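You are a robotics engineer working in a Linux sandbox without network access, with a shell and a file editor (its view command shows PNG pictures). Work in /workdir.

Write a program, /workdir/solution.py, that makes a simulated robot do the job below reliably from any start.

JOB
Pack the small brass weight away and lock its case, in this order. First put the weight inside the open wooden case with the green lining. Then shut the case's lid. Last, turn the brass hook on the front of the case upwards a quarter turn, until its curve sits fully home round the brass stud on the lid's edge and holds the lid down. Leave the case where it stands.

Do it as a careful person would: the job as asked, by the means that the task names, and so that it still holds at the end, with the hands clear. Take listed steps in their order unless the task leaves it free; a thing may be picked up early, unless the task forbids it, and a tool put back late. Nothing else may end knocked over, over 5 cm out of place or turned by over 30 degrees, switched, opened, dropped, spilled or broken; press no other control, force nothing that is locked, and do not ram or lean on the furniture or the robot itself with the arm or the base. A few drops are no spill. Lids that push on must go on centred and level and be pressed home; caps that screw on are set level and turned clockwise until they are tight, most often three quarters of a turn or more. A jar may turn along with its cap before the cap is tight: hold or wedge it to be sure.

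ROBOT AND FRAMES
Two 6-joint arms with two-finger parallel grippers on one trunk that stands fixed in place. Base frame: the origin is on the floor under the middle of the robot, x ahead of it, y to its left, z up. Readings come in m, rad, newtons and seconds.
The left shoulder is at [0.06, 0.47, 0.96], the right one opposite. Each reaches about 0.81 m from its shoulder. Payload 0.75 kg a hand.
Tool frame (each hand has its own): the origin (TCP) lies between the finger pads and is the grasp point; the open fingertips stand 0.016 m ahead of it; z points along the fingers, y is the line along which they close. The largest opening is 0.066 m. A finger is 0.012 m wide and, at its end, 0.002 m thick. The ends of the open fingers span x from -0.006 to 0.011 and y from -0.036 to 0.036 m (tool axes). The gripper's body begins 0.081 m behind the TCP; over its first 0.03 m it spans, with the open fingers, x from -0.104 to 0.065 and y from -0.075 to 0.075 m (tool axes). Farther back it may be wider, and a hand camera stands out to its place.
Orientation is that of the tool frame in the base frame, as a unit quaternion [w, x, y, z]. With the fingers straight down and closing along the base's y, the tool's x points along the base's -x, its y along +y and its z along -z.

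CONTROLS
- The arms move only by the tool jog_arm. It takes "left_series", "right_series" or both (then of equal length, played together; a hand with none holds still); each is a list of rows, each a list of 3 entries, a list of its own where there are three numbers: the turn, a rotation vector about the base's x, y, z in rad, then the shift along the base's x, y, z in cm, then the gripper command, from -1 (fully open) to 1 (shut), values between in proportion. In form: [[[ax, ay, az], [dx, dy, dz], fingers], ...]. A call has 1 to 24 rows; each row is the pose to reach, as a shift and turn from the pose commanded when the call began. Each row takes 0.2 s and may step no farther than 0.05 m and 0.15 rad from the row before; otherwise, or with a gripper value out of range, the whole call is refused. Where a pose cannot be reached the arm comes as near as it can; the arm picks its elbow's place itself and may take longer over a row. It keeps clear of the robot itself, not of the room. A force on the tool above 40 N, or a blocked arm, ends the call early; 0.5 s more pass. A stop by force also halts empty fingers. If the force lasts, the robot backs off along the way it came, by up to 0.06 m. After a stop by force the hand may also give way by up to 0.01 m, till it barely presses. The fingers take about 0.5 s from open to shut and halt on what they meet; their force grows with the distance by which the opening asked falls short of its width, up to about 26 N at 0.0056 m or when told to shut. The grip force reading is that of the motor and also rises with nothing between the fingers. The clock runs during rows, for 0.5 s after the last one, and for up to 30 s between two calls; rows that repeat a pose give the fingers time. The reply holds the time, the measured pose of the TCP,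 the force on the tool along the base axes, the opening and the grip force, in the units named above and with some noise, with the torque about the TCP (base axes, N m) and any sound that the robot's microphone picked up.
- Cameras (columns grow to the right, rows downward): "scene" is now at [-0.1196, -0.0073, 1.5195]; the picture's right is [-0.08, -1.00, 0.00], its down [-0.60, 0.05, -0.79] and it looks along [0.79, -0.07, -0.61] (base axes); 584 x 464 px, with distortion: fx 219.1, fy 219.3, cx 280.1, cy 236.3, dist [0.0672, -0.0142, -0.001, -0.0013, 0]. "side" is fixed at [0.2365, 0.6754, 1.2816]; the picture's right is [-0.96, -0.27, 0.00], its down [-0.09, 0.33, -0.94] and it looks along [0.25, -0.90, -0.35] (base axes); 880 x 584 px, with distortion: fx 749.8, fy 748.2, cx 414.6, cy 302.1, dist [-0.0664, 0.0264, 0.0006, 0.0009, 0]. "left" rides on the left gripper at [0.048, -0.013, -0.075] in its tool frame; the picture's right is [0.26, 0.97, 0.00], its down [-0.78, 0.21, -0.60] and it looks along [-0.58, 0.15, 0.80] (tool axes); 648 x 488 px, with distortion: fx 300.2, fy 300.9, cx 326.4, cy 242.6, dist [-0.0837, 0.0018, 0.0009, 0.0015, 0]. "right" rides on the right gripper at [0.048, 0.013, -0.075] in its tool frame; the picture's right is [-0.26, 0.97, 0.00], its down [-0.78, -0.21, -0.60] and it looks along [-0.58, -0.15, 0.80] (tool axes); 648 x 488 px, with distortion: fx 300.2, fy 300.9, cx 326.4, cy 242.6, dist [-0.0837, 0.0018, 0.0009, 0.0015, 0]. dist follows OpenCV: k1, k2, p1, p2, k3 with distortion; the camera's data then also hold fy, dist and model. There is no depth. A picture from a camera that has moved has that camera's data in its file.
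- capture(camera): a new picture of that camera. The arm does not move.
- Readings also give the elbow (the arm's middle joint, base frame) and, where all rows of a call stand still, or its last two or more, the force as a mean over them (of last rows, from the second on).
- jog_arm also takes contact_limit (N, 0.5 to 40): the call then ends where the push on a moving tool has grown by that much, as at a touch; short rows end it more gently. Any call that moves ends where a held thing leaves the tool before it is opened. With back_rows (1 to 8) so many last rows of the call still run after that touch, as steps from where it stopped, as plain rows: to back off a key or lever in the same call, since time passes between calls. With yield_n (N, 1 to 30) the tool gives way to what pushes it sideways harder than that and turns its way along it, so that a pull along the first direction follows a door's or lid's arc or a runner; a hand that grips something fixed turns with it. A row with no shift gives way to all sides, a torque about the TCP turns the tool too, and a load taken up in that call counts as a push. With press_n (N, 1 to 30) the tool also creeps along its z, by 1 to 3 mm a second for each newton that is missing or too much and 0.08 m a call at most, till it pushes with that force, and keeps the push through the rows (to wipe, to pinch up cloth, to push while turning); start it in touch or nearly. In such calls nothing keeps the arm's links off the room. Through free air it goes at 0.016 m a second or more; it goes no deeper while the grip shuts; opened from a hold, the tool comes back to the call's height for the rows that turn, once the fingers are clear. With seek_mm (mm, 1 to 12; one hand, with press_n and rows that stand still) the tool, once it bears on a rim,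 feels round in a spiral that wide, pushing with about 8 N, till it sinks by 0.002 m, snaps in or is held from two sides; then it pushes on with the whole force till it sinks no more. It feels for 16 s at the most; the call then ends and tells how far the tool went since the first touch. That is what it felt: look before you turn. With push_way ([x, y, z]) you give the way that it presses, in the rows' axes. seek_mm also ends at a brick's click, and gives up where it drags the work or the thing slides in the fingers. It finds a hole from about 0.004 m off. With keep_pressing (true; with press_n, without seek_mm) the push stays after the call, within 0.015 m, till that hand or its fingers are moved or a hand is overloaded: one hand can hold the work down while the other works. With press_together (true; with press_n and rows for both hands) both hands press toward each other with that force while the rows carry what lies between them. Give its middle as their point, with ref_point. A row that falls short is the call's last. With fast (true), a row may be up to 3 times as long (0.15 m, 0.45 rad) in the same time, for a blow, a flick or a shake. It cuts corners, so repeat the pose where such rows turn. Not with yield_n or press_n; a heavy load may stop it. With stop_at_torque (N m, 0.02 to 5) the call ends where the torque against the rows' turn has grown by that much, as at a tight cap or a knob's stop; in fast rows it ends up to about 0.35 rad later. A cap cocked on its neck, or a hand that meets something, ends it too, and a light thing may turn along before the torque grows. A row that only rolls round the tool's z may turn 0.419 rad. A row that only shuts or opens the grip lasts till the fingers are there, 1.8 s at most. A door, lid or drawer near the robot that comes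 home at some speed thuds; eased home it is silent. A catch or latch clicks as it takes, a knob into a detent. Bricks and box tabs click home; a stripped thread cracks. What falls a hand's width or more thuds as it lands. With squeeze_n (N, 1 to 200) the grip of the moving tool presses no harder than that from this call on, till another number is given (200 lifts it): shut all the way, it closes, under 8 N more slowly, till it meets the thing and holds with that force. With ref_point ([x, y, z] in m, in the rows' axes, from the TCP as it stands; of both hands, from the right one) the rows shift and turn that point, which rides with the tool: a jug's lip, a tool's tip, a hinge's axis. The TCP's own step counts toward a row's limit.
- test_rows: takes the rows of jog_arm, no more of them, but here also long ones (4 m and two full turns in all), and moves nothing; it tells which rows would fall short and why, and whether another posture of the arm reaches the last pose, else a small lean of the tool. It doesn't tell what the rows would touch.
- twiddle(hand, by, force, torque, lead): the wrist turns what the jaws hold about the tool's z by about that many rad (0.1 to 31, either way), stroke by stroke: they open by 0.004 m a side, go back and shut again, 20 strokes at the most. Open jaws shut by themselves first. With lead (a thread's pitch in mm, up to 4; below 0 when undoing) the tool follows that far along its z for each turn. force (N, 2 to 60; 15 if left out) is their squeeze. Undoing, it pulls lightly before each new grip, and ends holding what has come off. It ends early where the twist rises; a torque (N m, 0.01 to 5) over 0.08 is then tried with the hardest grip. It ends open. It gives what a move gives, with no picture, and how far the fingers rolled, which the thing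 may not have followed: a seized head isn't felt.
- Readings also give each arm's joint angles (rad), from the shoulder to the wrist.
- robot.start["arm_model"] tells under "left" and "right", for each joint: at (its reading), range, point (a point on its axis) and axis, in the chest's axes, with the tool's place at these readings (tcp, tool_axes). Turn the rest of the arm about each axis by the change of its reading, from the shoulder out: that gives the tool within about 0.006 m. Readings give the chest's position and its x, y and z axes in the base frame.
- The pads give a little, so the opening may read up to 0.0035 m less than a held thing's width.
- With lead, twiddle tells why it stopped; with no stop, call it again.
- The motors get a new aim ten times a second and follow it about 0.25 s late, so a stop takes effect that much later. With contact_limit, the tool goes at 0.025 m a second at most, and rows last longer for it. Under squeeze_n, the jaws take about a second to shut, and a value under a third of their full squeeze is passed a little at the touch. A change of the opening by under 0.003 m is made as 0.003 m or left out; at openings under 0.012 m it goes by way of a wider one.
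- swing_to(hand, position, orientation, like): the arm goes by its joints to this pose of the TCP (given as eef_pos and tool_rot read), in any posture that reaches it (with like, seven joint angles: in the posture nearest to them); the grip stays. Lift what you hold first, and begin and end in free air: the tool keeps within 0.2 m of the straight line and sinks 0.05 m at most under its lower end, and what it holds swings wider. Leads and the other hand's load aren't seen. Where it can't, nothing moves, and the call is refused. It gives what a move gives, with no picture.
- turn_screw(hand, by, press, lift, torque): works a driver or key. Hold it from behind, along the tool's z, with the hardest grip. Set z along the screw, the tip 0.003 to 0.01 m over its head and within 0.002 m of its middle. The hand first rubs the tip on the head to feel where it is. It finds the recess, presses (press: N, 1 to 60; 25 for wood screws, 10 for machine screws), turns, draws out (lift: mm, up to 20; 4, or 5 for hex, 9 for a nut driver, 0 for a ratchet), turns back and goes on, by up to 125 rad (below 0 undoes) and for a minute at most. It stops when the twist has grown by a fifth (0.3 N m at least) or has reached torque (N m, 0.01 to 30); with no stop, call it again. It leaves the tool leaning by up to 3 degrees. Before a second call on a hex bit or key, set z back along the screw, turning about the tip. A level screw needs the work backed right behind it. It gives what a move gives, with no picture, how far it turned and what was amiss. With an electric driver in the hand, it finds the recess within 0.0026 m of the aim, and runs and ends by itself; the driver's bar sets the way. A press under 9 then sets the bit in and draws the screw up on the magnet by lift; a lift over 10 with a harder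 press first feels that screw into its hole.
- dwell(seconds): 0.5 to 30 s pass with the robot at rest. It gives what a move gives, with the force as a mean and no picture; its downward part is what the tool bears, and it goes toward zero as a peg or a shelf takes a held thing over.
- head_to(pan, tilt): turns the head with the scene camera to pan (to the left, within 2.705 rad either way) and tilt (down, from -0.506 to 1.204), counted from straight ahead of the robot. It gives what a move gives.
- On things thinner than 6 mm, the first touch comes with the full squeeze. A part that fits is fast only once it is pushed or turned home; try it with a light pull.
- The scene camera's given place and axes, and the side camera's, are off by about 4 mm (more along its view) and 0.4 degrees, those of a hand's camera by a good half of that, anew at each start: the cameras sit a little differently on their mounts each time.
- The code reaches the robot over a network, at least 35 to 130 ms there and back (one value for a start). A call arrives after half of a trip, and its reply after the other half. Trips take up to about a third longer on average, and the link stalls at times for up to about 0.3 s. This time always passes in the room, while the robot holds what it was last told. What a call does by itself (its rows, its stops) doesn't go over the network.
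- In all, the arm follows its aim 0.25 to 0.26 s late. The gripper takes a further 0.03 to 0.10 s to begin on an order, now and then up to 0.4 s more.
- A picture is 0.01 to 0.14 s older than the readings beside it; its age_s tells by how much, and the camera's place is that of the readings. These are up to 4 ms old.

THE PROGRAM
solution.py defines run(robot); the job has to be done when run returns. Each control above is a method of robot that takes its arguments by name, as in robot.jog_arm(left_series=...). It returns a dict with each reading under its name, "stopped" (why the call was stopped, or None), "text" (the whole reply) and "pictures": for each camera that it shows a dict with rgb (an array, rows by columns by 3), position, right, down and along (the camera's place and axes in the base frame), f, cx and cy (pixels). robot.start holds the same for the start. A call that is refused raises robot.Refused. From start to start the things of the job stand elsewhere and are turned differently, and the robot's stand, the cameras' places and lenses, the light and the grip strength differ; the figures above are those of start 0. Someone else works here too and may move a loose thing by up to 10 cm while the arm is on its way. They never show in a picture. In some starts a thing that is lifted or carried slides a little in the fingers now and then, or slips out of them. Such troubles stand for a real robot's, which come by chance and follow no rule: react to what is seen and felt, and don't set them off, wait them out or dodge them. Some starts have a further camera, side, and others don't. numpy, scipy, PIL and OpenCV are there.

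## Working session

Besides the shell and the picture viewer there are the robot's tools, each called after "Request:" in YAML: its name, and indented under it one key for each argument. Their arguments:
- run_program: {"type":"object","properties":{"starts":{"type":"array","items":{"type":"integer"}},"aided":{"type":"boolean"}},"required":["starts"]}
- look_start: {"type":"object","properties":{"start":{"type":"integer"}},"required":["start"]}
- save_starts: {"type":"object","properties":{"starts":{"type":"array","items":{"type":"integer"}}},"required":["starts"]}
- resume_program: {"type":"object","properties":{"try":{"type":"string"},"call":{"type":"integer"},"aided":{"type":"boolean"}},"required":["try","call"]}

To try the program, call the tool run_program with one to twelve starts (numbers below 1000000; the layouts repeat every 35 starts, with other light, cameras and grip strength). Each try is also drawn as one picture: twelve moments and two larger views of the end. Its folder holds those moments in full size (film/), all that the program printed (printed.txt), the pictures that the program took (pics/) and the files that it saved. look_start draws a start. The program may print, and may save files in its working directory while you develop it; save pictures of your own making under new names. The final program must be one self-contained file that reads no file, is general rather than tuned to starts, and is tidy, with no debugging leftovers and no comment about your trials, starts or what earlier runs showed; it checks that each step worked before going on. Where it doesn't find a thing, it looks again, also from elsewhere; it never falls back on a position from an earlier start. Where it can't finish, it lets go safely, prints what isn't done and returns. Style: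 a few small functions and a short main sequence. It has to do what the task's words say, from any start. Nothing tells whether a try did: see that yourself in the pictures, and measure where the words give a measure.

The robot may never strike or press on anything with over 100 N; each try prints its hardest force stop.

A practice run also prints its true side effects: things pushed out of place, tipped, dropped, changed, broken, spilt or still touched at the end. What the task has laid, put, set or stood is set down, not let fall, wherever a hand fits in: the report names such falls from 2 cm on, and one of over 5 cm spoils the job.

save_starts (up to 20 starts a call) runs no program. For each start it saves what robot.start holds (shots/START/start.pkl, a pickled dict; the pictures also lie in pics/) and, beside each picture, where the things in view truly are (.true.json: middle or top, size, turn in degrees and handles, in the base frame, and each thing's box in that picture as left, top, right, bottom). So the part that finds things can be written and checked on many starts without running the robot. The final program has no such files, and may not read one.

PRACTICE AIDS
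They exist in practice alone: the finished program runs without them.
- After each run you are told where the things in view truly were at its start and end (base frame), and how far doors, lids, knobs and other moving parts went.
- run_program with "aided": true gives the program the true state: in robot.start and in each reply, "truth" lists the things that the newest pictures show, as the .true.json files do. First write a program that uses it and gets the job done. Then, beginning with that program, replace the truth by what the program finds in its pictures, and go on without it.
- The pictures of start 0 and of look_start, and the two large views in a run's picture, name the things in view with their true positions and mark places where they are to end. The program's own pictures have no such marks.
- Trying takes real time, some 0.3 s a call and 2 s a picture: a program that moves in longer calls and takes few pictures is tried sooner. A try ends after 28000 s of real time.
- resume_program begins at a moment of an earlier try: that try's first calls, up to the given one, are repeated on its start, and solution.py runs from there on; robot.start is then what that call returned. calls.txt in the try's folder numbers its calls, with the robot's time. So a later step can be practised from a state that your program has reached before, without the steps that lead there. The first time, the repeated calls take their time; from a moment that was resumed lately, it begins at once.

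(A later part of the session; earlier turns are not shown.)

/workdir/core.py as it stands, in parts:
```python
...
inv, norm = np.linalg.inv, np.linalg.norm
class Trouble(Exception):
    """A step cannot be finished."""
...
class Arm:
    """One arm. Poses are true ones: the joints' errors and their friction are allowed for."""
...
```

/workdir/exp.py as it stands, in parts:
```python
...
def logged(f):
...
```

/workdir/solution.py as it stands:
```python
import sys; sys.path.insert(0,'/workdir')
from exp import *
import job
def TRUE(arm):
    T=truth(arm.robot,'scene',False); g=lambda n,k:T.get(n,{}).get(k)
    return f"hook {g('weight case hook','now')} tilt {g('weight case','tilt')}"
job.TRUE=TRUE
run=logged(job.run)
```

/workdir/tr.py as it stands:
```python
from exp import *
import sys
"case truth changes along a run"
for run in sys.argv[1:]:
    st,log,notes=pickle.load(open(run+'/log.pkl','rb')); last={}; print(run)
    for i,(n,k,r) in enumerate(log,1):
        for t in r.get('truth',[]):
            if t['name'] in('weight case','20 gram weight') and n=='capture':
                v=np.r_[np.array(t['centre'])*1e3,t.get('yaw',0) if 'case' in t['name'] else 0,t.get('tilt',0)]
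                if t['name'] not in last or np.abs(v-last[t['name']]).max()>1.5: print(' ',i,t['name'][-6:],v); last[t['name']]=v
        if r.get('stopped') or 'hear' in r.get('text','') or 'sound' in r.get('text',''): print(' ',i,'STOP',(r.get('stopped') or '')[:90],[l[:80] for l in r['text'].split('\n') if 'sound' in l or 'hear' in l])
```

View /workdir/runs/019_start26/film.png

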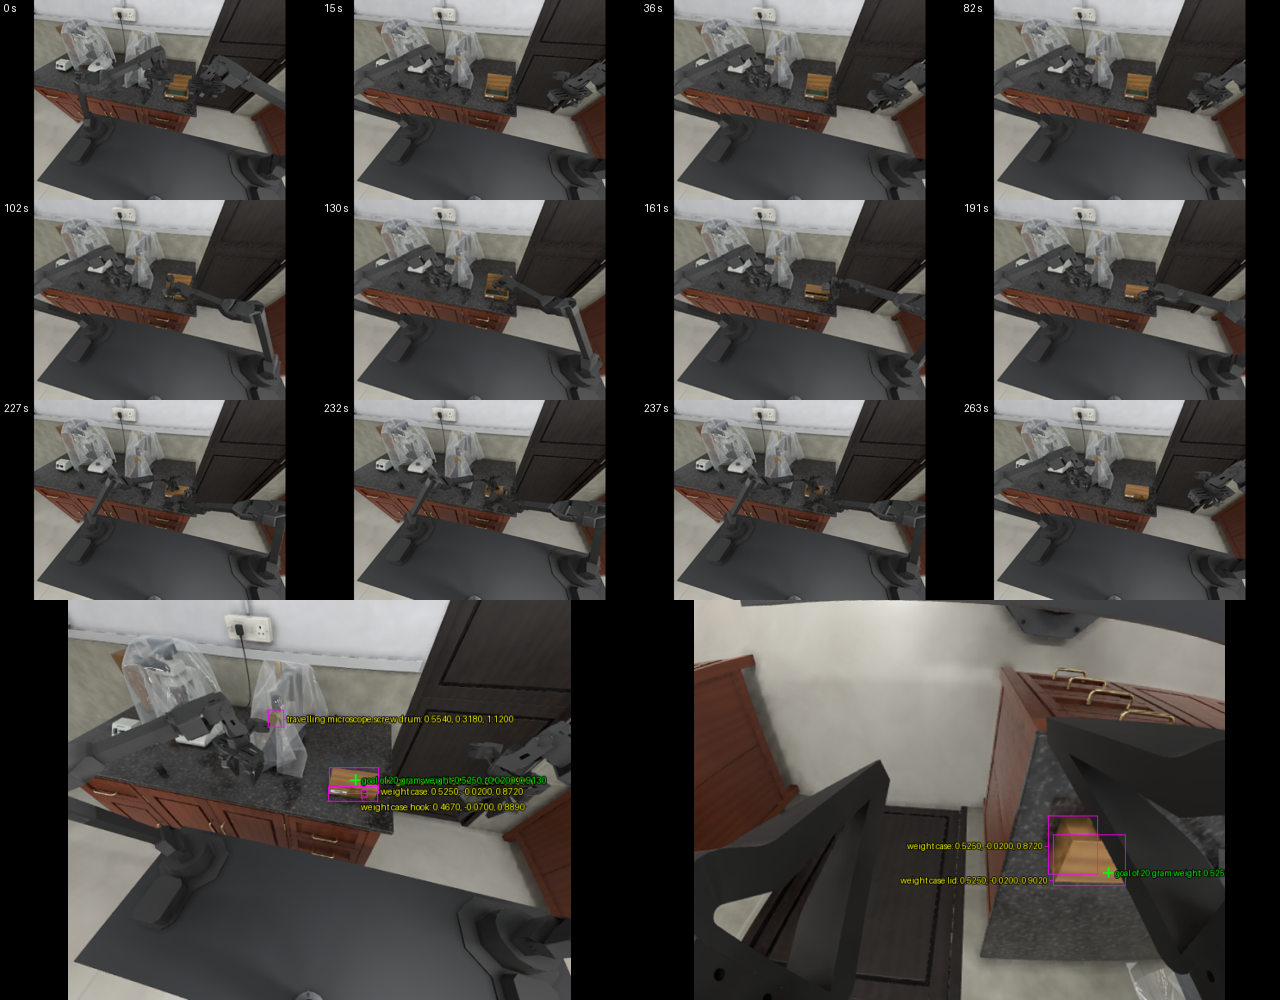

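```bash
cd /workdir && python3 - <<'E'
from exp import *
st,log,notes=pickle.load(open('runs/019_start26/log.pkl','rb'))
for i,(n,k,r) in enumerate(log,1):
    if 42<=i<=64:
        w=[t['centre'] for t in r.get('truth',[]) if 'gram' in t['name']]
        l=[t['now'] for t in r.get('truth',[]) if 'lid' in t['name']]
        print(i,n,k.get('camera',''),[x[:1] for x in k if 'series' in x],r.get('time'),np.array(r.get('right_eef_pos',[0]))*1e3,w,l)
E
python3 hk.py runs/019_start26 43 45 49 63
```

```text
42 jog_arm  ['r'] 116.8 [528.6 -60.3 922.1] [[0.532, -0.053, 0.868]] [100.0]
43 capture right [] None [0.] [[0.532, -0.053, 0.868]] [100.0]
44 jog_arm  ['r'] 130.1 [528.8 -58.2 924.6] [[0.532, -0.053, 0.868]] [100.0]
45 jog_arm  ['r'] 136.4 [362.5 -90.3 978.4] [[0.532, -0.053, 0.868]] [100.0]
46 capture right [] None [0.] [[0.532, -0.053, 0.868]] [100.0]
47 jog_arm  ['r'] 144.7 [ 452.8 -111.4 1039. ] [[0.532, -0.053, 0.868]] [100.0]
48 jog_arm  ['r'] 149.6 [ 606.9 -178.9  998.6] [[0.532, -0.053, 0.868]] [100.0]
49 capture right [] None [0.] [[0.532, -0.053, 0.868]] [100.0]
50 jog_arm  ['r'] 151.2 [ 616.2 -142.9  994.4] [[0.532, -0.053, 0.868]] [100.0]
51 jog_arm  ['r'] 152.3 [ 617.1 -143.9 1001.7] [[0.532, -0.053, 0.868]] [100.0]
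52 jog_arm  ['r'] 153.4 [ 616.5 -143.5 1002.4] [[0.532, -0.053, 0.868]] [100.0]
53 jog_arm  ['r'] 154.4 [ 613.8 -142.9  997.2] [[0.532, -0.053, 0.868]] [100.0]
54 jog_arm  ['r'] 155.9 [ 612.9 -116.7  996.9] [[0.532, -0.053, 0.868]] [100.0]
55 jog_arm  ['r'] 160.6 [ 493.7 -111.9  948.1] [[0.532, -0.053, 0.868]] [12.7]
56 jog_arm  ['r'] 162.9 [ 486.2 -109.3  930.1] [[0.493, 0.013, 0.868]] [2.1]
57 jog_arm  ['r'] 164.1 [ 486.5 -108.8  934.6] [[0.489, 0.019, 0.868]] [-0.0]
58 jog_arm  ['r'] 168.2 [ 489.8 -140.2  930.8] [[0.489, 0.019, 0.868]] [-0.0]
59 jog_arm  ['r'] 169.6 [ 476.7 -144.4  970.3] [[0.489, 0.019, 0.868]] [-0.0]
60 jog_arm  ['r'] 170.8 [ 476.6 -144.2  971. ] [[0.489, 0.019, 0.868]] [-0.0]
61 jog_arm  ['r'] 177.9 [ 338.2 -126.1 1105.9] [[0.489, 0.019, 0.868]] [-0.0]
62 jog_arm  ['r'] 180.4 [358.5 -96.2 978.2] [[0.489, 0.019, 0.868]] [-0.0]
63 capture right [] None [0.] [[0.489, 0.019, 0.868]] [-0.0]
64 jog_arm  ['r'] 188.0 [358.6 -96.7 976.2] [[0.489, 0.019, 0.868]] [-0.0]
```

View /workdir/v/a.png

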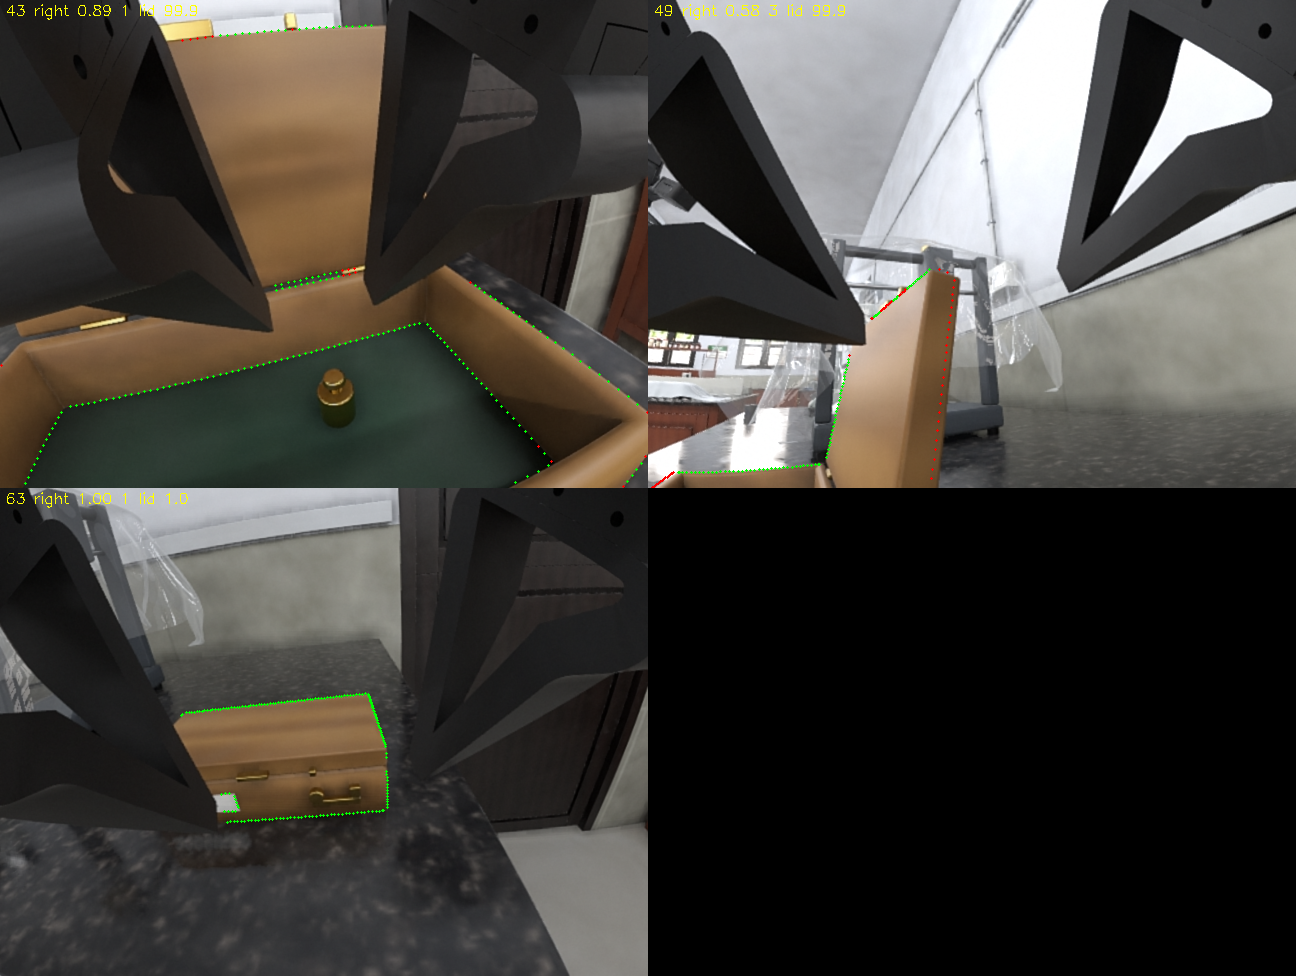

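```bash
cd /workdir && cat > sl.py <<'E'
from exp import *
import sys,glob
"slides of the weight in the fingers, and case shifts per phase"
def Q(q): return Rotation.from_quat(np.roll(q,-1)).as_matrix()
for run in sorted(sys.argv[1:]):
    st,log,notes=pickle.load(open(run+'/log.pkl','rb')); rel=[]; sh=[]; last=None; thud=[]
    for i,(n,k,r) in enumerate(log,1):
        T={t['name']:t for t in r.get('truth',[])}
        if n=='capture': continue
        w=T.get('20 gram weight'); c=T.get('weight case'); l=T.get('weight case lid',{}).get('now'); h=T.get('weight case hook',{}).get('now')
        for s in('left','right'):
            if w and 0.007<r[s+'_grip_width']<0.02 and r[s+'_gripper_force']>5:
                rel.append((np.array(w['centre'])-r[s+'_eef_pos'])@Q(r[s+'_tool_rot'])*1e3)
        if c:
            v=np.array(c['centre'])*1e3
            if last is None: last=v
            if norm(v-last)>1.9: sh.append(f"{i}{[x[0] for x in k if 'series' in x][0]}(l{l:.0f} h{h if h is None else round(h)}):{(v-last)[0]:.0f},{(v-last)[1]:.0f}"); last=v
        if 'thud' in r.get('text',''): thud.append(i)
    print(run[5:],'slide',np.ptp(rel,axis=0) if rel else '',' '.join(sh),'thud',thud)
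E
python3 sl.py runs/015_* runs/017_* runs/018_* runs/019_*
```

```text
015_start13 slide [2.4 0.7 0.7] 109l(l-0 h0):2,2 thud [59]
015_start15 slide [1.8 2.7 1.4]  thud [62]
015_start19 slide [2.1 7.6 5.4] 62r(l-0 h90):-1,-2 105l(l-0 h0):3,3 thud [62]
015_start23 slide [4.9 4.  5.5] 104r(l-0 h0):3,2 thud [67]
015_start27 slide [1.2 1.3 2.3] 105r(l-0 h0):3,2 thud []
015_start30 slide [10.1  5.7  5.6] 131r(l-0 h0):1,3 thud [87]
017_start12 slide [2.2 3.2 3. ] 59r(l-0 h90):2,0 99r(l-0 h0):1,2 thud [59]
017_start16 slide [1.6 2.5 1.4] 104r(l-0 h0):3,3 108r(l-0 h0):1,2 thud [64]
017_start18 slide [1.9 1.5 2.2] 107r(l-0 h0):3,2 thud [64]
017_start4 slide [0.4 1.7 0.6] 101r(l-0 h0):3,1 thud [59]
017_start5 slide [1.4 2.6 1.4] 108r(l-0 h0):1,2 110r(l-0 h0):2,2 thud [66]
017_start7 slide [2.6 3.2 1.7] 118l(l-0 h0):2,2 thud [64]
017_start8 slide [2.2 3.4 6.2] 104r(l-0 h0):1,3 106r(l-0 h0):0,2 thud [60]
017_start9 slide [11.1  7.2 18.3] 131r(l-0 h0):2,1 thud [87]
018_start11 slide [5.2 2.1 0.8] 98r(l-0 h0):4,3 thud [58]
018_start14 slide [2.2 2.3 1.6] 60r(l-0 h90):2,-1 102r(l-0 h0):3,2 thud [60]
018_start17 slide [2.  2.8 2.1] 101r(l-0 h38):2,-1 107r(l-0 h0):4,4 thud [61]
018_start20 slide [7.9 2.5 5.2] 62r(l-0 h90):2,-1 thud [62]
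018_start21 slide [1.  1.7 0.7] 82r(l-0 h90):3,0 129r(l-0 h0):1,2 thud [82]
018_start22 slide [1.1 0.8 1.1] 106r(l-0 h0):2,3 thud [66]
018_start24 slide [2.4 3.4 1.6] 100r(l-0 h0):2,2 thud [56]
018_start6 slide [1.3 3.8 1.3] 62r(l-0 h90):2,-1 101r(l-0 h0):1,2 thud [62]
019_start25 slide [5.5 4.3 1.4] 97r(l-0 h0):3,3 thud [55]
019_start26 slide [1.6 1.8 4.5] 97r(l-0 h0):3,1 thud [57]
019_start28 slide [1.3 1.3 0.9] 124r(l-0 h0):2,1 126r(l-0 h0):2,3 thud [82]
019_start29 slide [2.  2.7 0.5] 61r(l9 h90):0,6 66r(l-0 h90):2,0 116r(l-0 h0):2,2 thud [66]
019_start32 slide [2.8 2.8 1.6] 105l(l-0 h0):2,2 thud [59]
019_start33 slide [1.4 2.6 2.1] 82r(l-0 h90):2,-1 128r(l-0 h0):2,3 132r(l-0 h0):1,2 thud [82]
019_start34 slide [13.1  3.4  4.7] 105r(l-0 h0):2,1 thud [62]
```

```bash
cd /workdir && python3 - <<'E'
from exp import *
def Q(q): return Rotation.from_quat(np.roll(q,-1)).as_matrix()
for run in ['019_start34','018_start20','015_start30','018_start11']:
  st,log,notes=pickle.load(open('runs/'+run+'/log.pkl','rb')); print(run)
  for i,(n,k,r) in enumerate(log,1):
    T={t['name']:t for t in r.get('truth',[])}; w=T.get('20 gram weight')
    if n=='capture' or not w: continue
    for s in('left','right'):
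        if 0.007<r[s+'_grip_width']<0.02 and r[s+'_gripper_force']>5:
            print('  ',i,s[0],(np.array(w['centre'])-r[s+'_eef_pos'])@Q(r[s+'_tool_rot'])*1e3,'z',w['centre'][2],'tilt',w.get('tilt'),'w',r[s+'_grip_width'],r[s+'_gripper_force'])
E
```

```text
019_start34
   31 r [ 14.2 -10.9  15.1] z 0.861 tilt 0 w 0.0124 33.0
   32 r [ 13.5 -11.2  15.1] z 0.904 tilt 1 w 0.0124 33.2
   33 r [ 13.2 -12.1  15.3] z 0.917 tilt 2 w 0.0124 33.4
   34 r [  2.3 -12.7  19.1] z 0.92 tilt 3 w 0.0124 33.0
   36 r [  2.4 -12.7  19.3] z 0.917 tilt 1 w 0.0124 33.0
   37 r [  2.2 -13.2  19.3] z 0.868 tilt 1 w 0.0124 33.3
   38 r [  1.4 -13.2  19.2] z 0.871 tilt 1 w 0.0124 33.1
   39 r [  1.1 -13.5  19.5] z 0.877 tilt 1 w 0.0124 32.9
   40 r [  1.8 -14.2  19.7] z 0.868 tilt 2 w 0.0124 32.9
   41 r [  1.7 -14.3  19.8] z 0.868 tilt 2 w 0.0124 33.4
   42 r [  1.7 -14.3  19.5] z 0.868 tilt 2 w 0.0124 33.3
   43 r [  1.1 -13.8  19.1] z 0.868 tilt 0 w 0.0124 33.4
   44 r [  1.3 -13.5  19.5] z 0.868 tilt 0 w 0.0124 32.7
   45 r [  1.8 -14.   19.2] z 0.868 tilt 1 w 0.0124 33.2
018_start20
   32 r [-4.9 10.6  5.5] z 0.86 tilt 0 w 0.0125 21.8
   33 r [-4.9  8.4  5.6] z 0.907 tilt 1 w 0.0125 22.1
   34 r [-4.4  8.3  5.4] z 0.92 tilt 1 w 0.0125 21.1
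   35 r [-5.5  8.3  5.1] z 0.918 tilt 2 w 0.0125 22.5
   36 r [1.2 9.  0.5] z 0.923 tilt 2 w 0.0125 21.7
   38 r [1.6 8.5 0.7] z 0.922 tilt 0 w 0.0125 22.3
   39 r [0.8 8.5 0.9] z 0.922 tilt 1 w 0.0125 21.8
   40 r [1.4 9.2 1.3] z 0.917 tilt 0 w 0.0125 21.4
   41 r [ 1.6 10.4  0.9] z 0.872 tilt 1 w 0.0125 22.4
   42 r [1.8 9.8 1.1] z 0.881 tilt 1 w 0.0125 21.5
   43 r [1.8 9.9 1.1] z 0.881 tilt 1 w 0.0125 21.8
   44 r [2.  9.9 0.9] z 0.878 tilt 1 w 0.0125 21.7
   45 r [ 1.8 10.8  1.3] z 0.868 tilt 1 w 0.0125 22.2
   46 r [ 2.4 10.5  1. ] z 0.868 tilt 1 w 0.0125 21.9
015_start30
   58 r [ 9.5 -7.8 12.1] z 0.86 tilt 0 w 0.0124 32.2
   59 r [ 9.7 -8.6 12.2] z 0.905 tilt 1 w 0.0124 33.1
   60 r [ 9.6 -9.  11.8] z 0.921 tilt 0 w 0.0124 33.1
   61 r [ 9.5 -8.  11.5] z 0.915 tilt 0 w 0.0124 33.3
   62 r [  1.5 -12.3  16.6] z 0.922 tilt 2 w 0.0124 33.1
   64 r [  1.2 -12.7  16.8] z 0.918 tilt 0 w 0.0124 32.3
   65 r [  0.8 -12.7  17.1] z 0.91 tilt 0 w 0.0124 33.2
   66 r [  0.9 -12.6  17. ] z 0.911 tilt 0 w 0.0124 33.4
   67 r [  1.  -13.   17.1] z 0.914 tilt 0 w 0.0124 33.0
   68 r [ -0.2 -13.4  16.2] z 0.881 tilt 1 w 0.0124 33.0
   69 r [ -0.4 -13.5  16.3] z 0.872 tilt 2 w 0.0124 32.9
   70 r [ -0.  -12.9  16.9] z 0.871 tilt 1 w 0.0124 33.0
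   71 r [ -0.1 -13.   16.8] z 0.875 tilt 2 w 0.0124 33.0
   72 r [ -0.4 -12.9  17. ] z 0.868 tilt 0 w 0.0124 33.3
   73 r [ -0.1 -13.2  16.8] z 0.868 tilt 1 w 0.0124 33.1
018_start11
   31 r [1.3 6.4 5.9] z 0.861 tilt 0 w 0.0124 25.9
   32 r [1.6 6.9 5.9] z 0.911 tilt 0 w 0.0124 25.6
   33 r [1.1 7.1 6.4] z 0.923 tilt 0 w 0.0124 26.1
   34 r [1.5 7.2 6.3] z 0.917 tilt 1 w 0.0124 26.1
   35 r [5.6 5.  6.7] z 0.918 tilt 1 w 0.0124 25.8
   37 r [6.1 5.  6.4] z 0.881 tilt 1 w 0.0124 26.7
   38 r [5.7 5.2 5.9] z 0.875 tilt 0 w 0.0124 26.1
   39 r [5.7 5.6 6.5] z 0.875 tilt 0 w 0.0124 26.0
   40 r [5.3 5.1 6.1] z 0.871 tilt 1 w 0.0124 26.0
   41 r [6.2 5.3 6.2] z 0.868 tilt 1 w 0.0124 26.6
   42 r [6.2 5.1 6.2] z 0.868 tilt 1 w 0.0124 25.5
```

```bash
cd /workdir && cat > droptest.py <<'E'
import sys; sys.path.insert(0,'/workdir')
from exp import *
import job, zlib
MODES=['early','mid','late','check','mid','late']
def wrapped(robot):
    seed=zlib.crc32(robot.start['pictures']['scene']['rgb'].tobytes()); mode=MODES[seed%len(MODES)]; state={'done':False,'armed':False}
    print('MODE:',mode)
    real=robot._r.jog_arm
    class R:
        def __getattr__(s,n): return getattr(inner,n)
        def jog_arm(s,**k):
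            if state['armed'] and not state['done']:
                (name,rows),=k.items(); state['done']=True
                m=int(len(rows)*{'early':0.1,'mid':0.4,'late':0.55}[mode])
                for r in rows[m:m+2]: r[2]=0.0
            return inner.jog_arm(**k)
    inner=robot._r; robot._r=R()
    follow=Arm.follow
    def f(self,poses,*a,**k):
        if self.holds_weight and len(poses)>5 and mode!='check' and abs(poses[-1][2,3]-poses[0][2,3])<0.01: state['armed']=True
        return follow(self,poses,*a,**k)
    Arm.follow=f
    cc=job.confirm_case
    def c(arm):
        if mode=='check' and arm.holds_weight and not state['done']: state['done']=True; raise Trouble('injected')
        return cc(arm)
    job.confirm_case=c
    job.shut_lid=lambda arms:None; job.turn_hook=lambda arms:None
    job.run(robot)
run=logged(wrapped)
E
cp droptest.py solution.py
```

```text
(no output)
```

Request:
run_program:
  starts: [0,4,6,11,14,20]
  aided: true

```text
start 0: the program ran to its end; ended at 197 s after 80 calls; force stops 0; side effects: none; picture: runs/020_start0/film.png
truly, at the start (base frame, m): 20 gram weight middle [0.466, 0.151, 0.86], turned 46.0 degrees; weight case middle [0.55, 0.05, 0.872], turned -90.0 degrees; weight case lid middle [0.622, 0.05, 0.947], turned to 100.0 degrees (shut 0.0, open 100.0); weight case hook middle [0.491, -0.008, 0.873], turned to 90.0 degrees (shut 0.0, open 90.0); travelling microscope screw drum middle [0.554, 0.368, 1.12], turned to 0.0 degrees (shut 0.0, open 3600.0)
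truly, at the end (base frame, m): 20 gram weight middle [0.558, 0.086, 0.865], turned 89.0 degrees; weight case middle [0.55, 0.053, 0.872], turned -90.0 degrees; weight case lid middle [0.622, 0.053, 0.947], turned to 100.0 degrees (shut 0.0, open 100.0); weight case hook middle [0.491, -0.005, 0.873], turned to 90.0 degrees (shut 0.0, open 90.0); travelling microscope screw drum middle [0.554, 0.368, 1.12], turned to 0.0 degrees (shut 0.0, open 3600.0)
truly, parts that move: weight case lid turns from 0 (shut) to 100 (open) degrees: 100 at the start, 100 to 100 on the way, 100 at the end; weight case hook turns from 0 (shut) to 90 (open) degrees: 90 at the start, 90 to 90 on the way, 90 at the end; travelling microscope screw drum turns from 0 (shut) to 3600 (open) degrees: 0 at the start, 0 to 0 on the way, 0 at the end; microscope bench third top drawer slides from 0 (shut) to 370 (open) mm: 0 at the start, 0 to 0 on the way, 0 at the end; microscope bench third upper drawer slides from 0 (shut) to 370 (open) mm: 0 at the start, 0 to 0 on the way, 0 at the end; travelling microscope carriage slides from 0 (shut) to 50 (open) mm: 0 at the start, 0 to 0 on the way, 0 at the end
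MODE: late
pack_weight: the weight slipped
Done.

start 4: the program ran to its end; ended at 259 s after 81 calls; force stops 0; side effects: none; picture: runs/020_start4/film.png
truly, at the start (base frame, m): 20 gram weight middle [0.397, 0.107, 0.86], turned 169.0 degrees; weight case middle [0.57, 0.044, 0.872], turned -99.0 degrees; weight case lid middle [0.642, 0.033, 0.947], turned to 100.0 degrees (shut 0.0, open 100.0); weight case hook middle [0.503, -0.005, 0.873], turned to 90.0 degrees (shut 0.0, open 90.0); travelling microscope screw drum middle [0.554, 0.318, 1.12], turned to 0.0 degrees (shut 0.0, open 3600.0)
truly, at the end (base frame, m): 20 gram weight middle [0.583, 0.085, 0.865], turned 80.0 degrees; weight case middle [0.57, 0.047, 0.872], turned -99.0 degrees; weight case lid middle [0.642, 0.035, 0.947], turned to 100.0 degrees (shut 0.0, open 100.0); weight case hook middle [0.503, -0.001, 0.873], turned to 90.0 degrees (shut 0.0, open 90.0); travelling microscope screw drum middle [0.554, 0.318, 1.12], turned to 0.0 degrees (shut 0.0, open 3600.0)
truly, parts that move: weight case lid turns from 0 (shut) to 100 (open) degrees: 100 at the start, 100 to 100 on the way, 100 at the end; weight case hook turns from 0 (shut) to 90 (open) degrees: 90 at the start, 90 to 90 on the way, 90 at the end; travelling microscope screw drum turns from 0 (shut) to 3600 (open) degrees: 0 at the start, 0 to 0 on the way, 0 at the end; microscope bench third top drawer slides from 0 (shut) to 370 (open) mm: 0 at the start, 0 to 0 on the way, 0 at the end; microscope bench third upper drawer slides from 0 (shut) to 370 (open) mm: 0 at the start, 0 to 0 on the way, 0 at the end; travelling microscope carriage slides from 0 (shut) to 50 (open) mm: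 0 at the start, 0 to 0 on the way, 0 at the end
MODE: early
pack_weight: the weight slipped
Done.

start 6: the program ran to its end; ended at 212 s after 84 calls; force stops 0; side effects: none; picture: runs/020_start6/film.png
truly, at the start (base frame, m): 20 gram weight middle [0.458, 0.19, 0.86], turned -100.0 degrees; weight case middle [0.56, -0.001, 0.872], turned -84.0 degrees; weight case lid middle [0.632, 0.007, 0.947], turned to 100.0 degrees (shut 0.0, open 100.0); weight case hook middle [0.508, -0.066, 0.873], turned to 90.0 degrees (shut 0.0, open 90.0); travelling microscope screw drum middle [0.554, 0.368, 1.12], turned to 0.0 degrees (shut 0.0, open 3600.0)
truly, at the end (base frame, m): 20 gram weight middle [0.563, 0.026, 0.865], turned -104.0 degrees; weight case middle [0.56, -0.001, 0.872], turned -84.0 degrees; weight case lid middle [0.632, 0.007, 0.947], turned to 100.0 degrees (shut 0.0, open 100.0); weight case hook middle [0.508, -0.066, 0.873], turned to 90.0 degrees (shut 0.0, open 90.0); travelling microscope screw drum middle [0.554, 0.368, 1.12], turned to 0.0 degrees (shut 0.0, open 3600.0)
truly, parts that move: weight case lid turns from 0 (shut) to 100 (open) degrees: 100 at the start, 100 to 100 on the way, 100 at the end; weight case hook turns from 0 (shut) to 90 (open) degrees: 90 at the start, 90 to 90 on the way, 90 at the end; travelling microscope screw drum turns from 0 (shut) to 3600 (open) degrees: 0 at the start, 0 to 0 on the way, 0 at the end; microscope bench third top drawer slides from 0 (shut) to 370 (open) mm: 0 at the start, 0 to 0 on the way, 0 at the end; microscope bench third upper drawer slides from 0 (shut) to 370 (open) mm: 0 at the start, 0 to 0 on the way, 0 at the end; travelling microscope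 carriage slides from 0 (shut) to 50 (open) mm: 0 at the start, 0 to 0 on the way, 0 at the end
MODE: early
pack_weight: the weight slipped
Done.

start 11: the program ran to its end; ended at 476 s after 165 calls; force stops 0; side effects: 20 gram weight was let fall 5 cm into its place; picture: runs/020_start11/film.png
truly, at the start (base frame, m): 20 gram weight middle [0.387, 0.081, 0.86], turned -38.0 degrees; weight case middle [0.476, -0.026, 0.872], turned -90.0 degrees; weight case lid middle [0.548, -0.026, 0.947], turned to 100.0 degrees (shut 0.0, open 100.0); weight case hook middle [0.417, -0.085, 0.873], turned to 90.0 degrees (shut 0.0, open 90.0); travelling microscope screw drum middle [0.554, 0.318, 1.12], turned to 0.0 degrees (shut 0.0, open 3600.0)
truly, at the end (base frame, m): 20 gram weight middle [0.446, -0.028, 0.868], turned -59.0 degrees; weight case middle [0.476, -0.026, 0.872], turned -90.0 degrees; weight case lid middle [0.548, -0.026, 0.947], turned to 100.0 degrees (shut 0.0, open 100.0); weight case hook middle [0.417, -0.085, 0.873], turned to 90.0 degrees (shut 0.0, open 90.0); travelling microscope screw drum middle [0.554, 0.318, 1.12], turned to 0.0 degrees (shut 0.0, open 3600.0)
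truly, parts that move: weight case lid turns from 0 (shut) to 100 (open) degrees: 100 at the start, 100 to 100 on the way, 100 at the end; weight case hook turns from 0 (shut) to 90 (open) degrees: 90 at the start, 90 to 90 on the way, 90 at the end; travelling microscope screw drum turns from 0 (shut) to 3600 (open) degrees: 0 at the start, 0 to 0 on the way, 0 at the end; microscope bench third top drawer slides from 0 (shut) to 370 (open) mm: 0 at the start, 0 to 0 on the way, 0 at the end; microscope bench third upper drawer slides from 0 (shut) to 370 (open) mm: 0 at the start, 0 to 0 on the way, 0 at the end
MODE: late
pack_weight: the right arm stopped short: stopped in row 9 (right hand): the held thing left the tool; the commanded pose is now the measured one
pack_weight: the weight is not to be seen
pack_weight: the weight is not to be seen
pack_weight: the weight is not to be seen
pack_weight: the weight is not to be seen
Not done: put the weight in the case, shut the lid, turn the hook home

start 14: the program ran to its end; ended at 191 s after 78 calls; force stops 0; side effects: none; picture: runs/020_start14/film.png
truly, at the start (base frame, m): 20 gram weight middle [0.489, 0.185, 0.86], turned -1.0 degrees; weight case middle [0.55, 0.05, 0.872], turned -90.0 degrees; weight case lid middle [0.622, 0.05, 0.947], turned to 100.0 degrees (shut 0.0, open 100.0); weight case hook middle [0.491, -0.008, 0.873], turned to 90.0 degrees (shut 0.0, open 90.0); travelling microscope screw drum middle [0.554, 0.368, 1.12], turned to 0.0 degrees (shut 0.0, open 3600.0)
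truly, at the end (base frame, m): 20 gram weight middle [0.559, 0.077, 0.865], turned 90.0 degrees; weight case middle [0.55, 0.05, 0.872], turned -90.0 degrees; weight case lid middle [0.622, 0.05, 0.947], turned to 100.0 degrees (shut 0.0, open 100.0); weight case hook middle [0.491, -0.008, 0.873], turned to 90.0 degrees (shut 0.0, open 90.0); travelling microscope screw drum middle [0.554, 0.368, 1.12], turned to 0.0 degrees (shut 0.0, open 3600.0)
truly, parts that move: weight case lid turns from 0 (shut) to 100 (open) degrees: 100 at the start, 100 to 100 on the way, 100 at the end; weight case hook turns from 0 (shut) to 90 (open) degrees: 90 at the start, 90 to 90 on the way, 90 at the end; travelling microscope screw drum turns from 0 (shut) to 3600 (open) degrees: 0 at the start, 0 to 0 on the way, 0 at the end; microscope bench third top drawer slides from 0 (shut) to 370 (open) mm: 0 at the start, 0 to 0 on the way, 0 at the end; microscope bench third upper drawer slides from 0 (shut) to 370 (open) mm: 0 at the start, 0 to 0 on the way, 0 at the end; travelling microscope carriage slides from 0 (shut) to 50 (open) mm: 0 at the start, 0 to 0 on the way, 0 at the end
MODE: early
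pack_weight: the weight slipped
Done.

start 20: the program ran to its end; ended at 236 s after 89 calls; force stops 0; side effects: none; picture: runs/020_start20/film.png
truly, at the start (base frame, m): 20 gram weight middle [0.46, 0.041, 0.86], turned -84.0 degrees; weight case middle [0.557, -0.033, 0.872], turned -96.0 degrees; weight case lid middle [0.629, -0.041, 0.947], turned to 100.0 degrees (shut 0.0, open 100.0); weight case hook middle [0.493, -0.085, 0.873], turned to 90.0 degrees (shut 0.0, open 90.0); travelling microscope screw drum middle [0.554, 0.268, 1.12], turned to 0.0 degrees (shut 0.0, open 3600.0)
truly, at the end (base frame, m): 20 gram weight middle [0.565, -0.068, 0.865], turned -91.0 degrees; weight case middle [0.557, -0.033, 0.872], turned -96.0 degrees; weight case lid middle [0.629, -0.041, 0.947], turned to 100.0 degrees (shut 0.0, open 100.0); weight case hook middle [0.493, -0.085, 0.873], turned to 90.0 degrees (shut 0.0, open 90.0); travelling microscope screw drum middle [0.554, 0.268, 1.12], turned to 0.0 degrees (shut 0.0, open 3600.0)
truly, parts that move: weight case lid turns from 0 (shut) to 100 (open) degrees: 100 at the start, 100 to 100 on the way, 100 at the end; weight case hook turns from 0 (shut) to 90 (open) degrees: 90 at the start, 90 to 90 on the way, 90 at the end; travelling microscope screw drum turns from 0 (shut) to 3600 (open) degrees: 0 at the start, 0 to 0 on the way, 0 at the end; microscope bench third top drawer slides from 0 (shut) to 370 (open) mm: 0 at the start, 0 to 0 on the way, 0 at the end; microscope bench third upper drawer slides from 0 (shut) to 370 (open) mm: 0 at the start, 0 to 0 on the way, 0 at the end; travelling microscope carriage slides from 0 (shut) to 50 (open) mm: 0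 at the start, 0 to 0 on the way, 0 at the end
MODE: early
pack_weight: the weight slipped
Done.
```

```bash
cd /workdir && head -3 solution.py; cut -c1-150 runs/020_start11/dbg.txt | head -20; python3 tr.py runs/020_start11 | cut -c1-200; python3 - <<'E'
from exp import *
st,log,notes=pickle.load(open('runs/020_start11/log.pkl','rb'))
print([(n[1],n[2][0]) for n in notes if n[0]=='look'][:26])
E
```

```text
import sys; sys.path.insert(0,'/workdir')
from exp import *
import job, zlib
MODE: late
cost 1.39
plan right 32 [39.  2.] [  8.9 -17.8]
weight [390.6  83.2 853.6] [0. 0. 1.] [0.76, 0.91]
weight [375.4 -11.9 853.6] [0. 0. 1.] [0.65, 0.69]
cost 1.31
plan right 32 [26.  2.] [  9.5 -11.8]
weight [375.3 -11.7 853.8] [0. 0. 1.] [0.83, 0.97]
weight [374.9 -11.6 853.9] [0. 0. 1.] [0.86, 1.0]
pack_weight: the right arm stopped short: stopped in row 9 (right hand): the held thing left the tool; the commanded pose is now the measured one
  nomatch call 61 0.18 0
  nomatch call 68 0.0 0
pack_weight: the weight is not to be seen
  nomatch call 91 0.12 0
  nomatch call 98 0.0 0
pack_weight: the weight is not to be seen
  nomatch call 121 0.0 0
  nomatch call 128 0.0 0
pack_weight: the weight is not to be seen
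  nomatch call 151 0.2 0
runs/020_start11
  5 weight [387.  81. 860.   0.   0.]
  5 t case [476. -26. 872. -90.   0.]
  28 weight [371. -13. 860.   0.   0.]
  40 STOP stopped in row 9 (right hand): the held thing left the tool; the commanded pose is now the []
  46 weight [446. -28. 868.   0.   0.]
[(7, 'r'), (9, 'r'), (11, 'r'), (14, 'l'), (16, 'l'), (18, 'l'), (23, 'r'), (28, 'r'), (31, 'r'), (35, 'r'), (48, 'r'), (50, 'r'), (52, 'r'), (55, 'l'), (57, 'l'), (59, 'l'), (61, 'l'), (63, 'l'), (65, 'l'), (68, 'r'), (70, 'r'), (72, 'r'), (78, 'r'), (80, 'r'), (82, 'r'), (85, 'l')]
```

```bash
cd /workdir && python3 hk.py runs/020_start11 48 50 52 55 57 59 61 63 65 68 70 72 && python3 -c "
import cv2; im=cv2.imread('v/a.png'); cv2.imwrite('v/a.png',cv2.resize(im,None,fx=.66,fy=.66,interpolation=cv2.INTER_AREA))"
```

```text
(no output)
```

View /workdir/v/a.png

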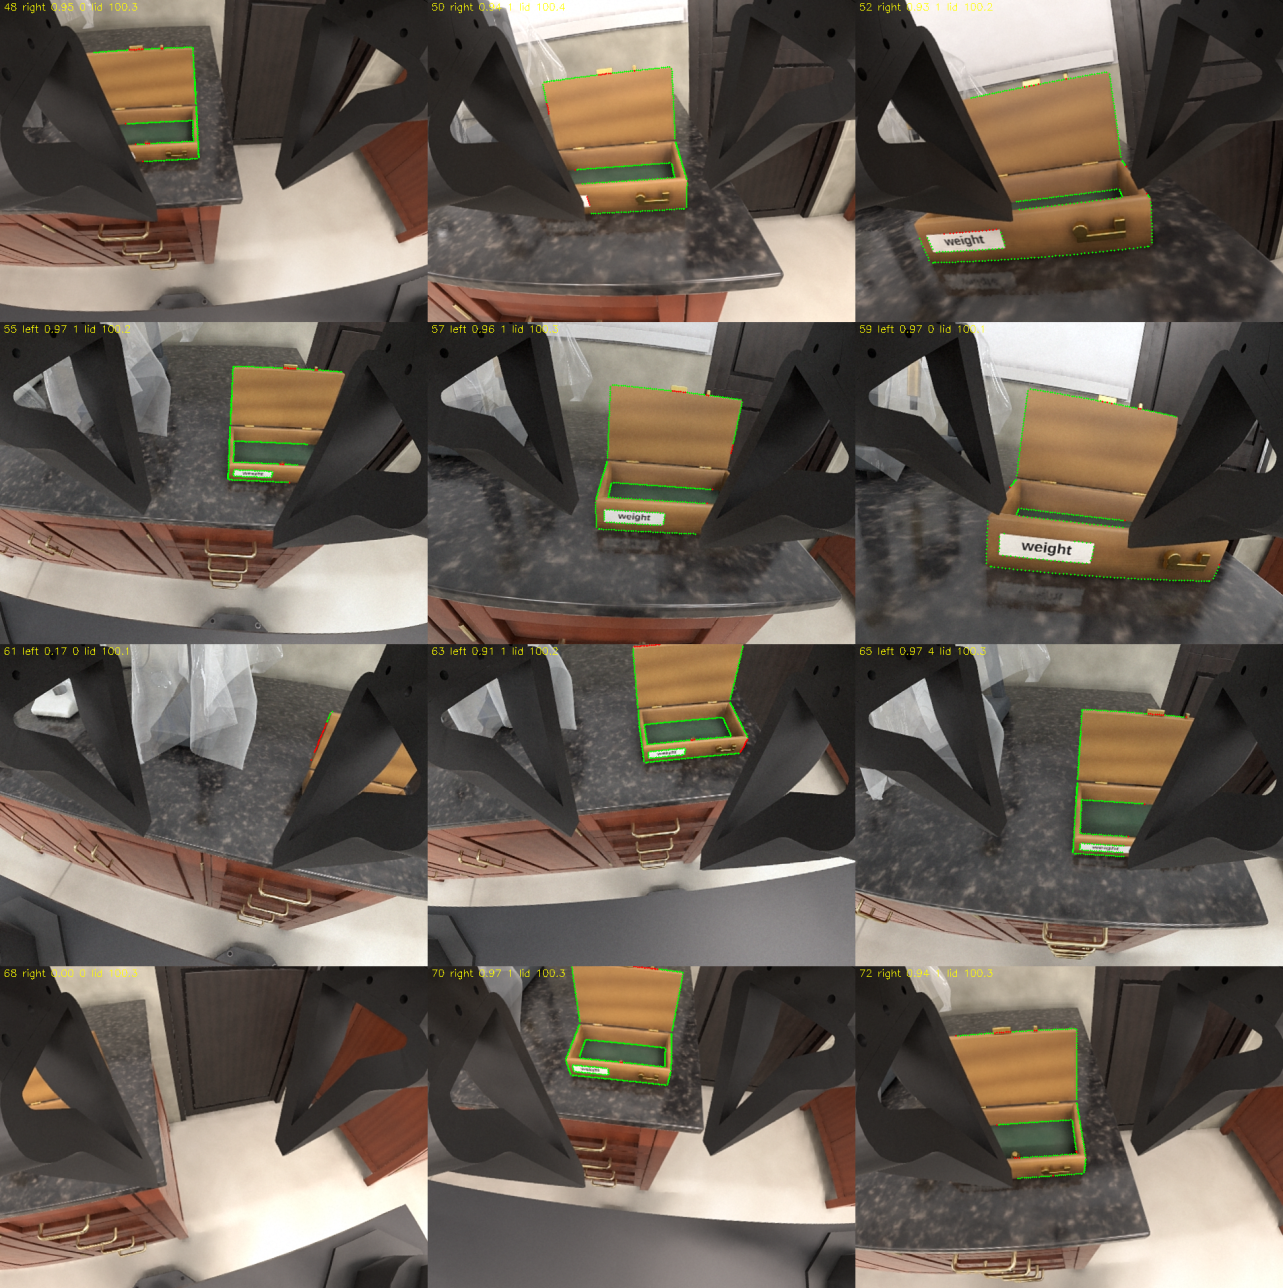

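```bash
cd /workdir && cat t5.py | head -40; cat ed.py; nproc; ls shots | wc -l
```

```text
from t3 import *
def setup(s,lid=100):
    r=R(); r.start=pickle.load(open(f'shots/{s}/start.pkl','rb')); C,yaw,w,m=layout(s)
    B=Belief(C[:3,3]); B.state[3]=np.radians(yaw); arms=[Arm(r,h,B) for h in ('left','right')]; arms[0].other,arms[1].other=arms[::-1]
    B.leftmost=w[1]; B.expect_lid(lid); return B,arms,w
def why(arm,pose,width,extra=()):
    joints=arm.posture(pose)
    if joints is None: return 'unreach'
    obstacles=[*arm.belief.obstacles(),*extra]
    pose, points, _ = arm.chain(joints)
    parts = [(carry(pose, np.vstack(fingers_at(FINGER_POINTS, width))), 0, 0.003),
                 (carry(pose, HAND_POINTS), 0, 0.006), (np.linspace(points[2], points[4], 12), 0.035, 0.008)]
    g=[(np.exp(-(gap(carry(inv(place), part), low, high) - girth) / scale),f'o{i}{"FHA"[j]}') for i,(place, low, high) in enumerate(obstacles) for j,(part, girth, scale) in enumerate(parts)]
    margins = np.r_[joints - arm.limits[:, 0], arm.limits[:, 1] - joints, joints[4] - 0.15, joints[2] - 0.7]
    g+=[(np.exp(-1.5-(gap(part,lo,hi)-girth)/sc),f'n{i}{"FHA"[j]}') for i,((lo,hi),sc) in enumerate(zip(arm.belief.neighbourhood(),(.025,.012))) for j,(part,girth,_) in enumerate(parts)]
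    g+=[(np.exp(-m/.1),n) for m,n in zip(margins,[f'lo{i}' for i in range(6)]+[f'hi{i}' for i in range(6)]+['wrist','elbow'])]
    return f'q {np.round(np.degrees(joints)).astype(int)} '+' '.join(f'{n}:{v:.1f}' for v,n in sorted(g)[::-1][:4] if v>.1)
if __name__=='__main__':
    for s in (31,13):
        B,arms,w=setup(s,0); print(s,np.degrees(arms[0].limits).round().T)
        for a in arms:
            for h in (-20,0,10,20,30):
                print(a.side,h,why(a,shovel_pose(B,h,4,26,-16),OPEN),'|',why(a,shovel_pose(B,h,4,6,18),OPEN))
        for spot in ((-.02,-.06),(0,-.06)):
            for h in (40,60,80):
                for t in (45,58,66): print(spot,h,t,why(arms[1],press_pose(B,spot,h,t,.008),.05,hand_boxes(shovel_pose(B,0,4,26,0),OPEN)))
        break
"tiny editing helper"
class F:
    def __init__(s,p): s.p=p; s.t=open(p).read()
    def rep(s,a,b):
        assert a in s.t,a
        s.t=s.t.replace(a,b); return s
    def cut(s,a,b,new):
        i=s.t.index(a); j=s.t.index(b,i) if b else len(s.t); s.t=s.t[:i]+new+s.t[j:]; return s
    def save(s): open(s.p,'w').write(s.t)
2
35
```

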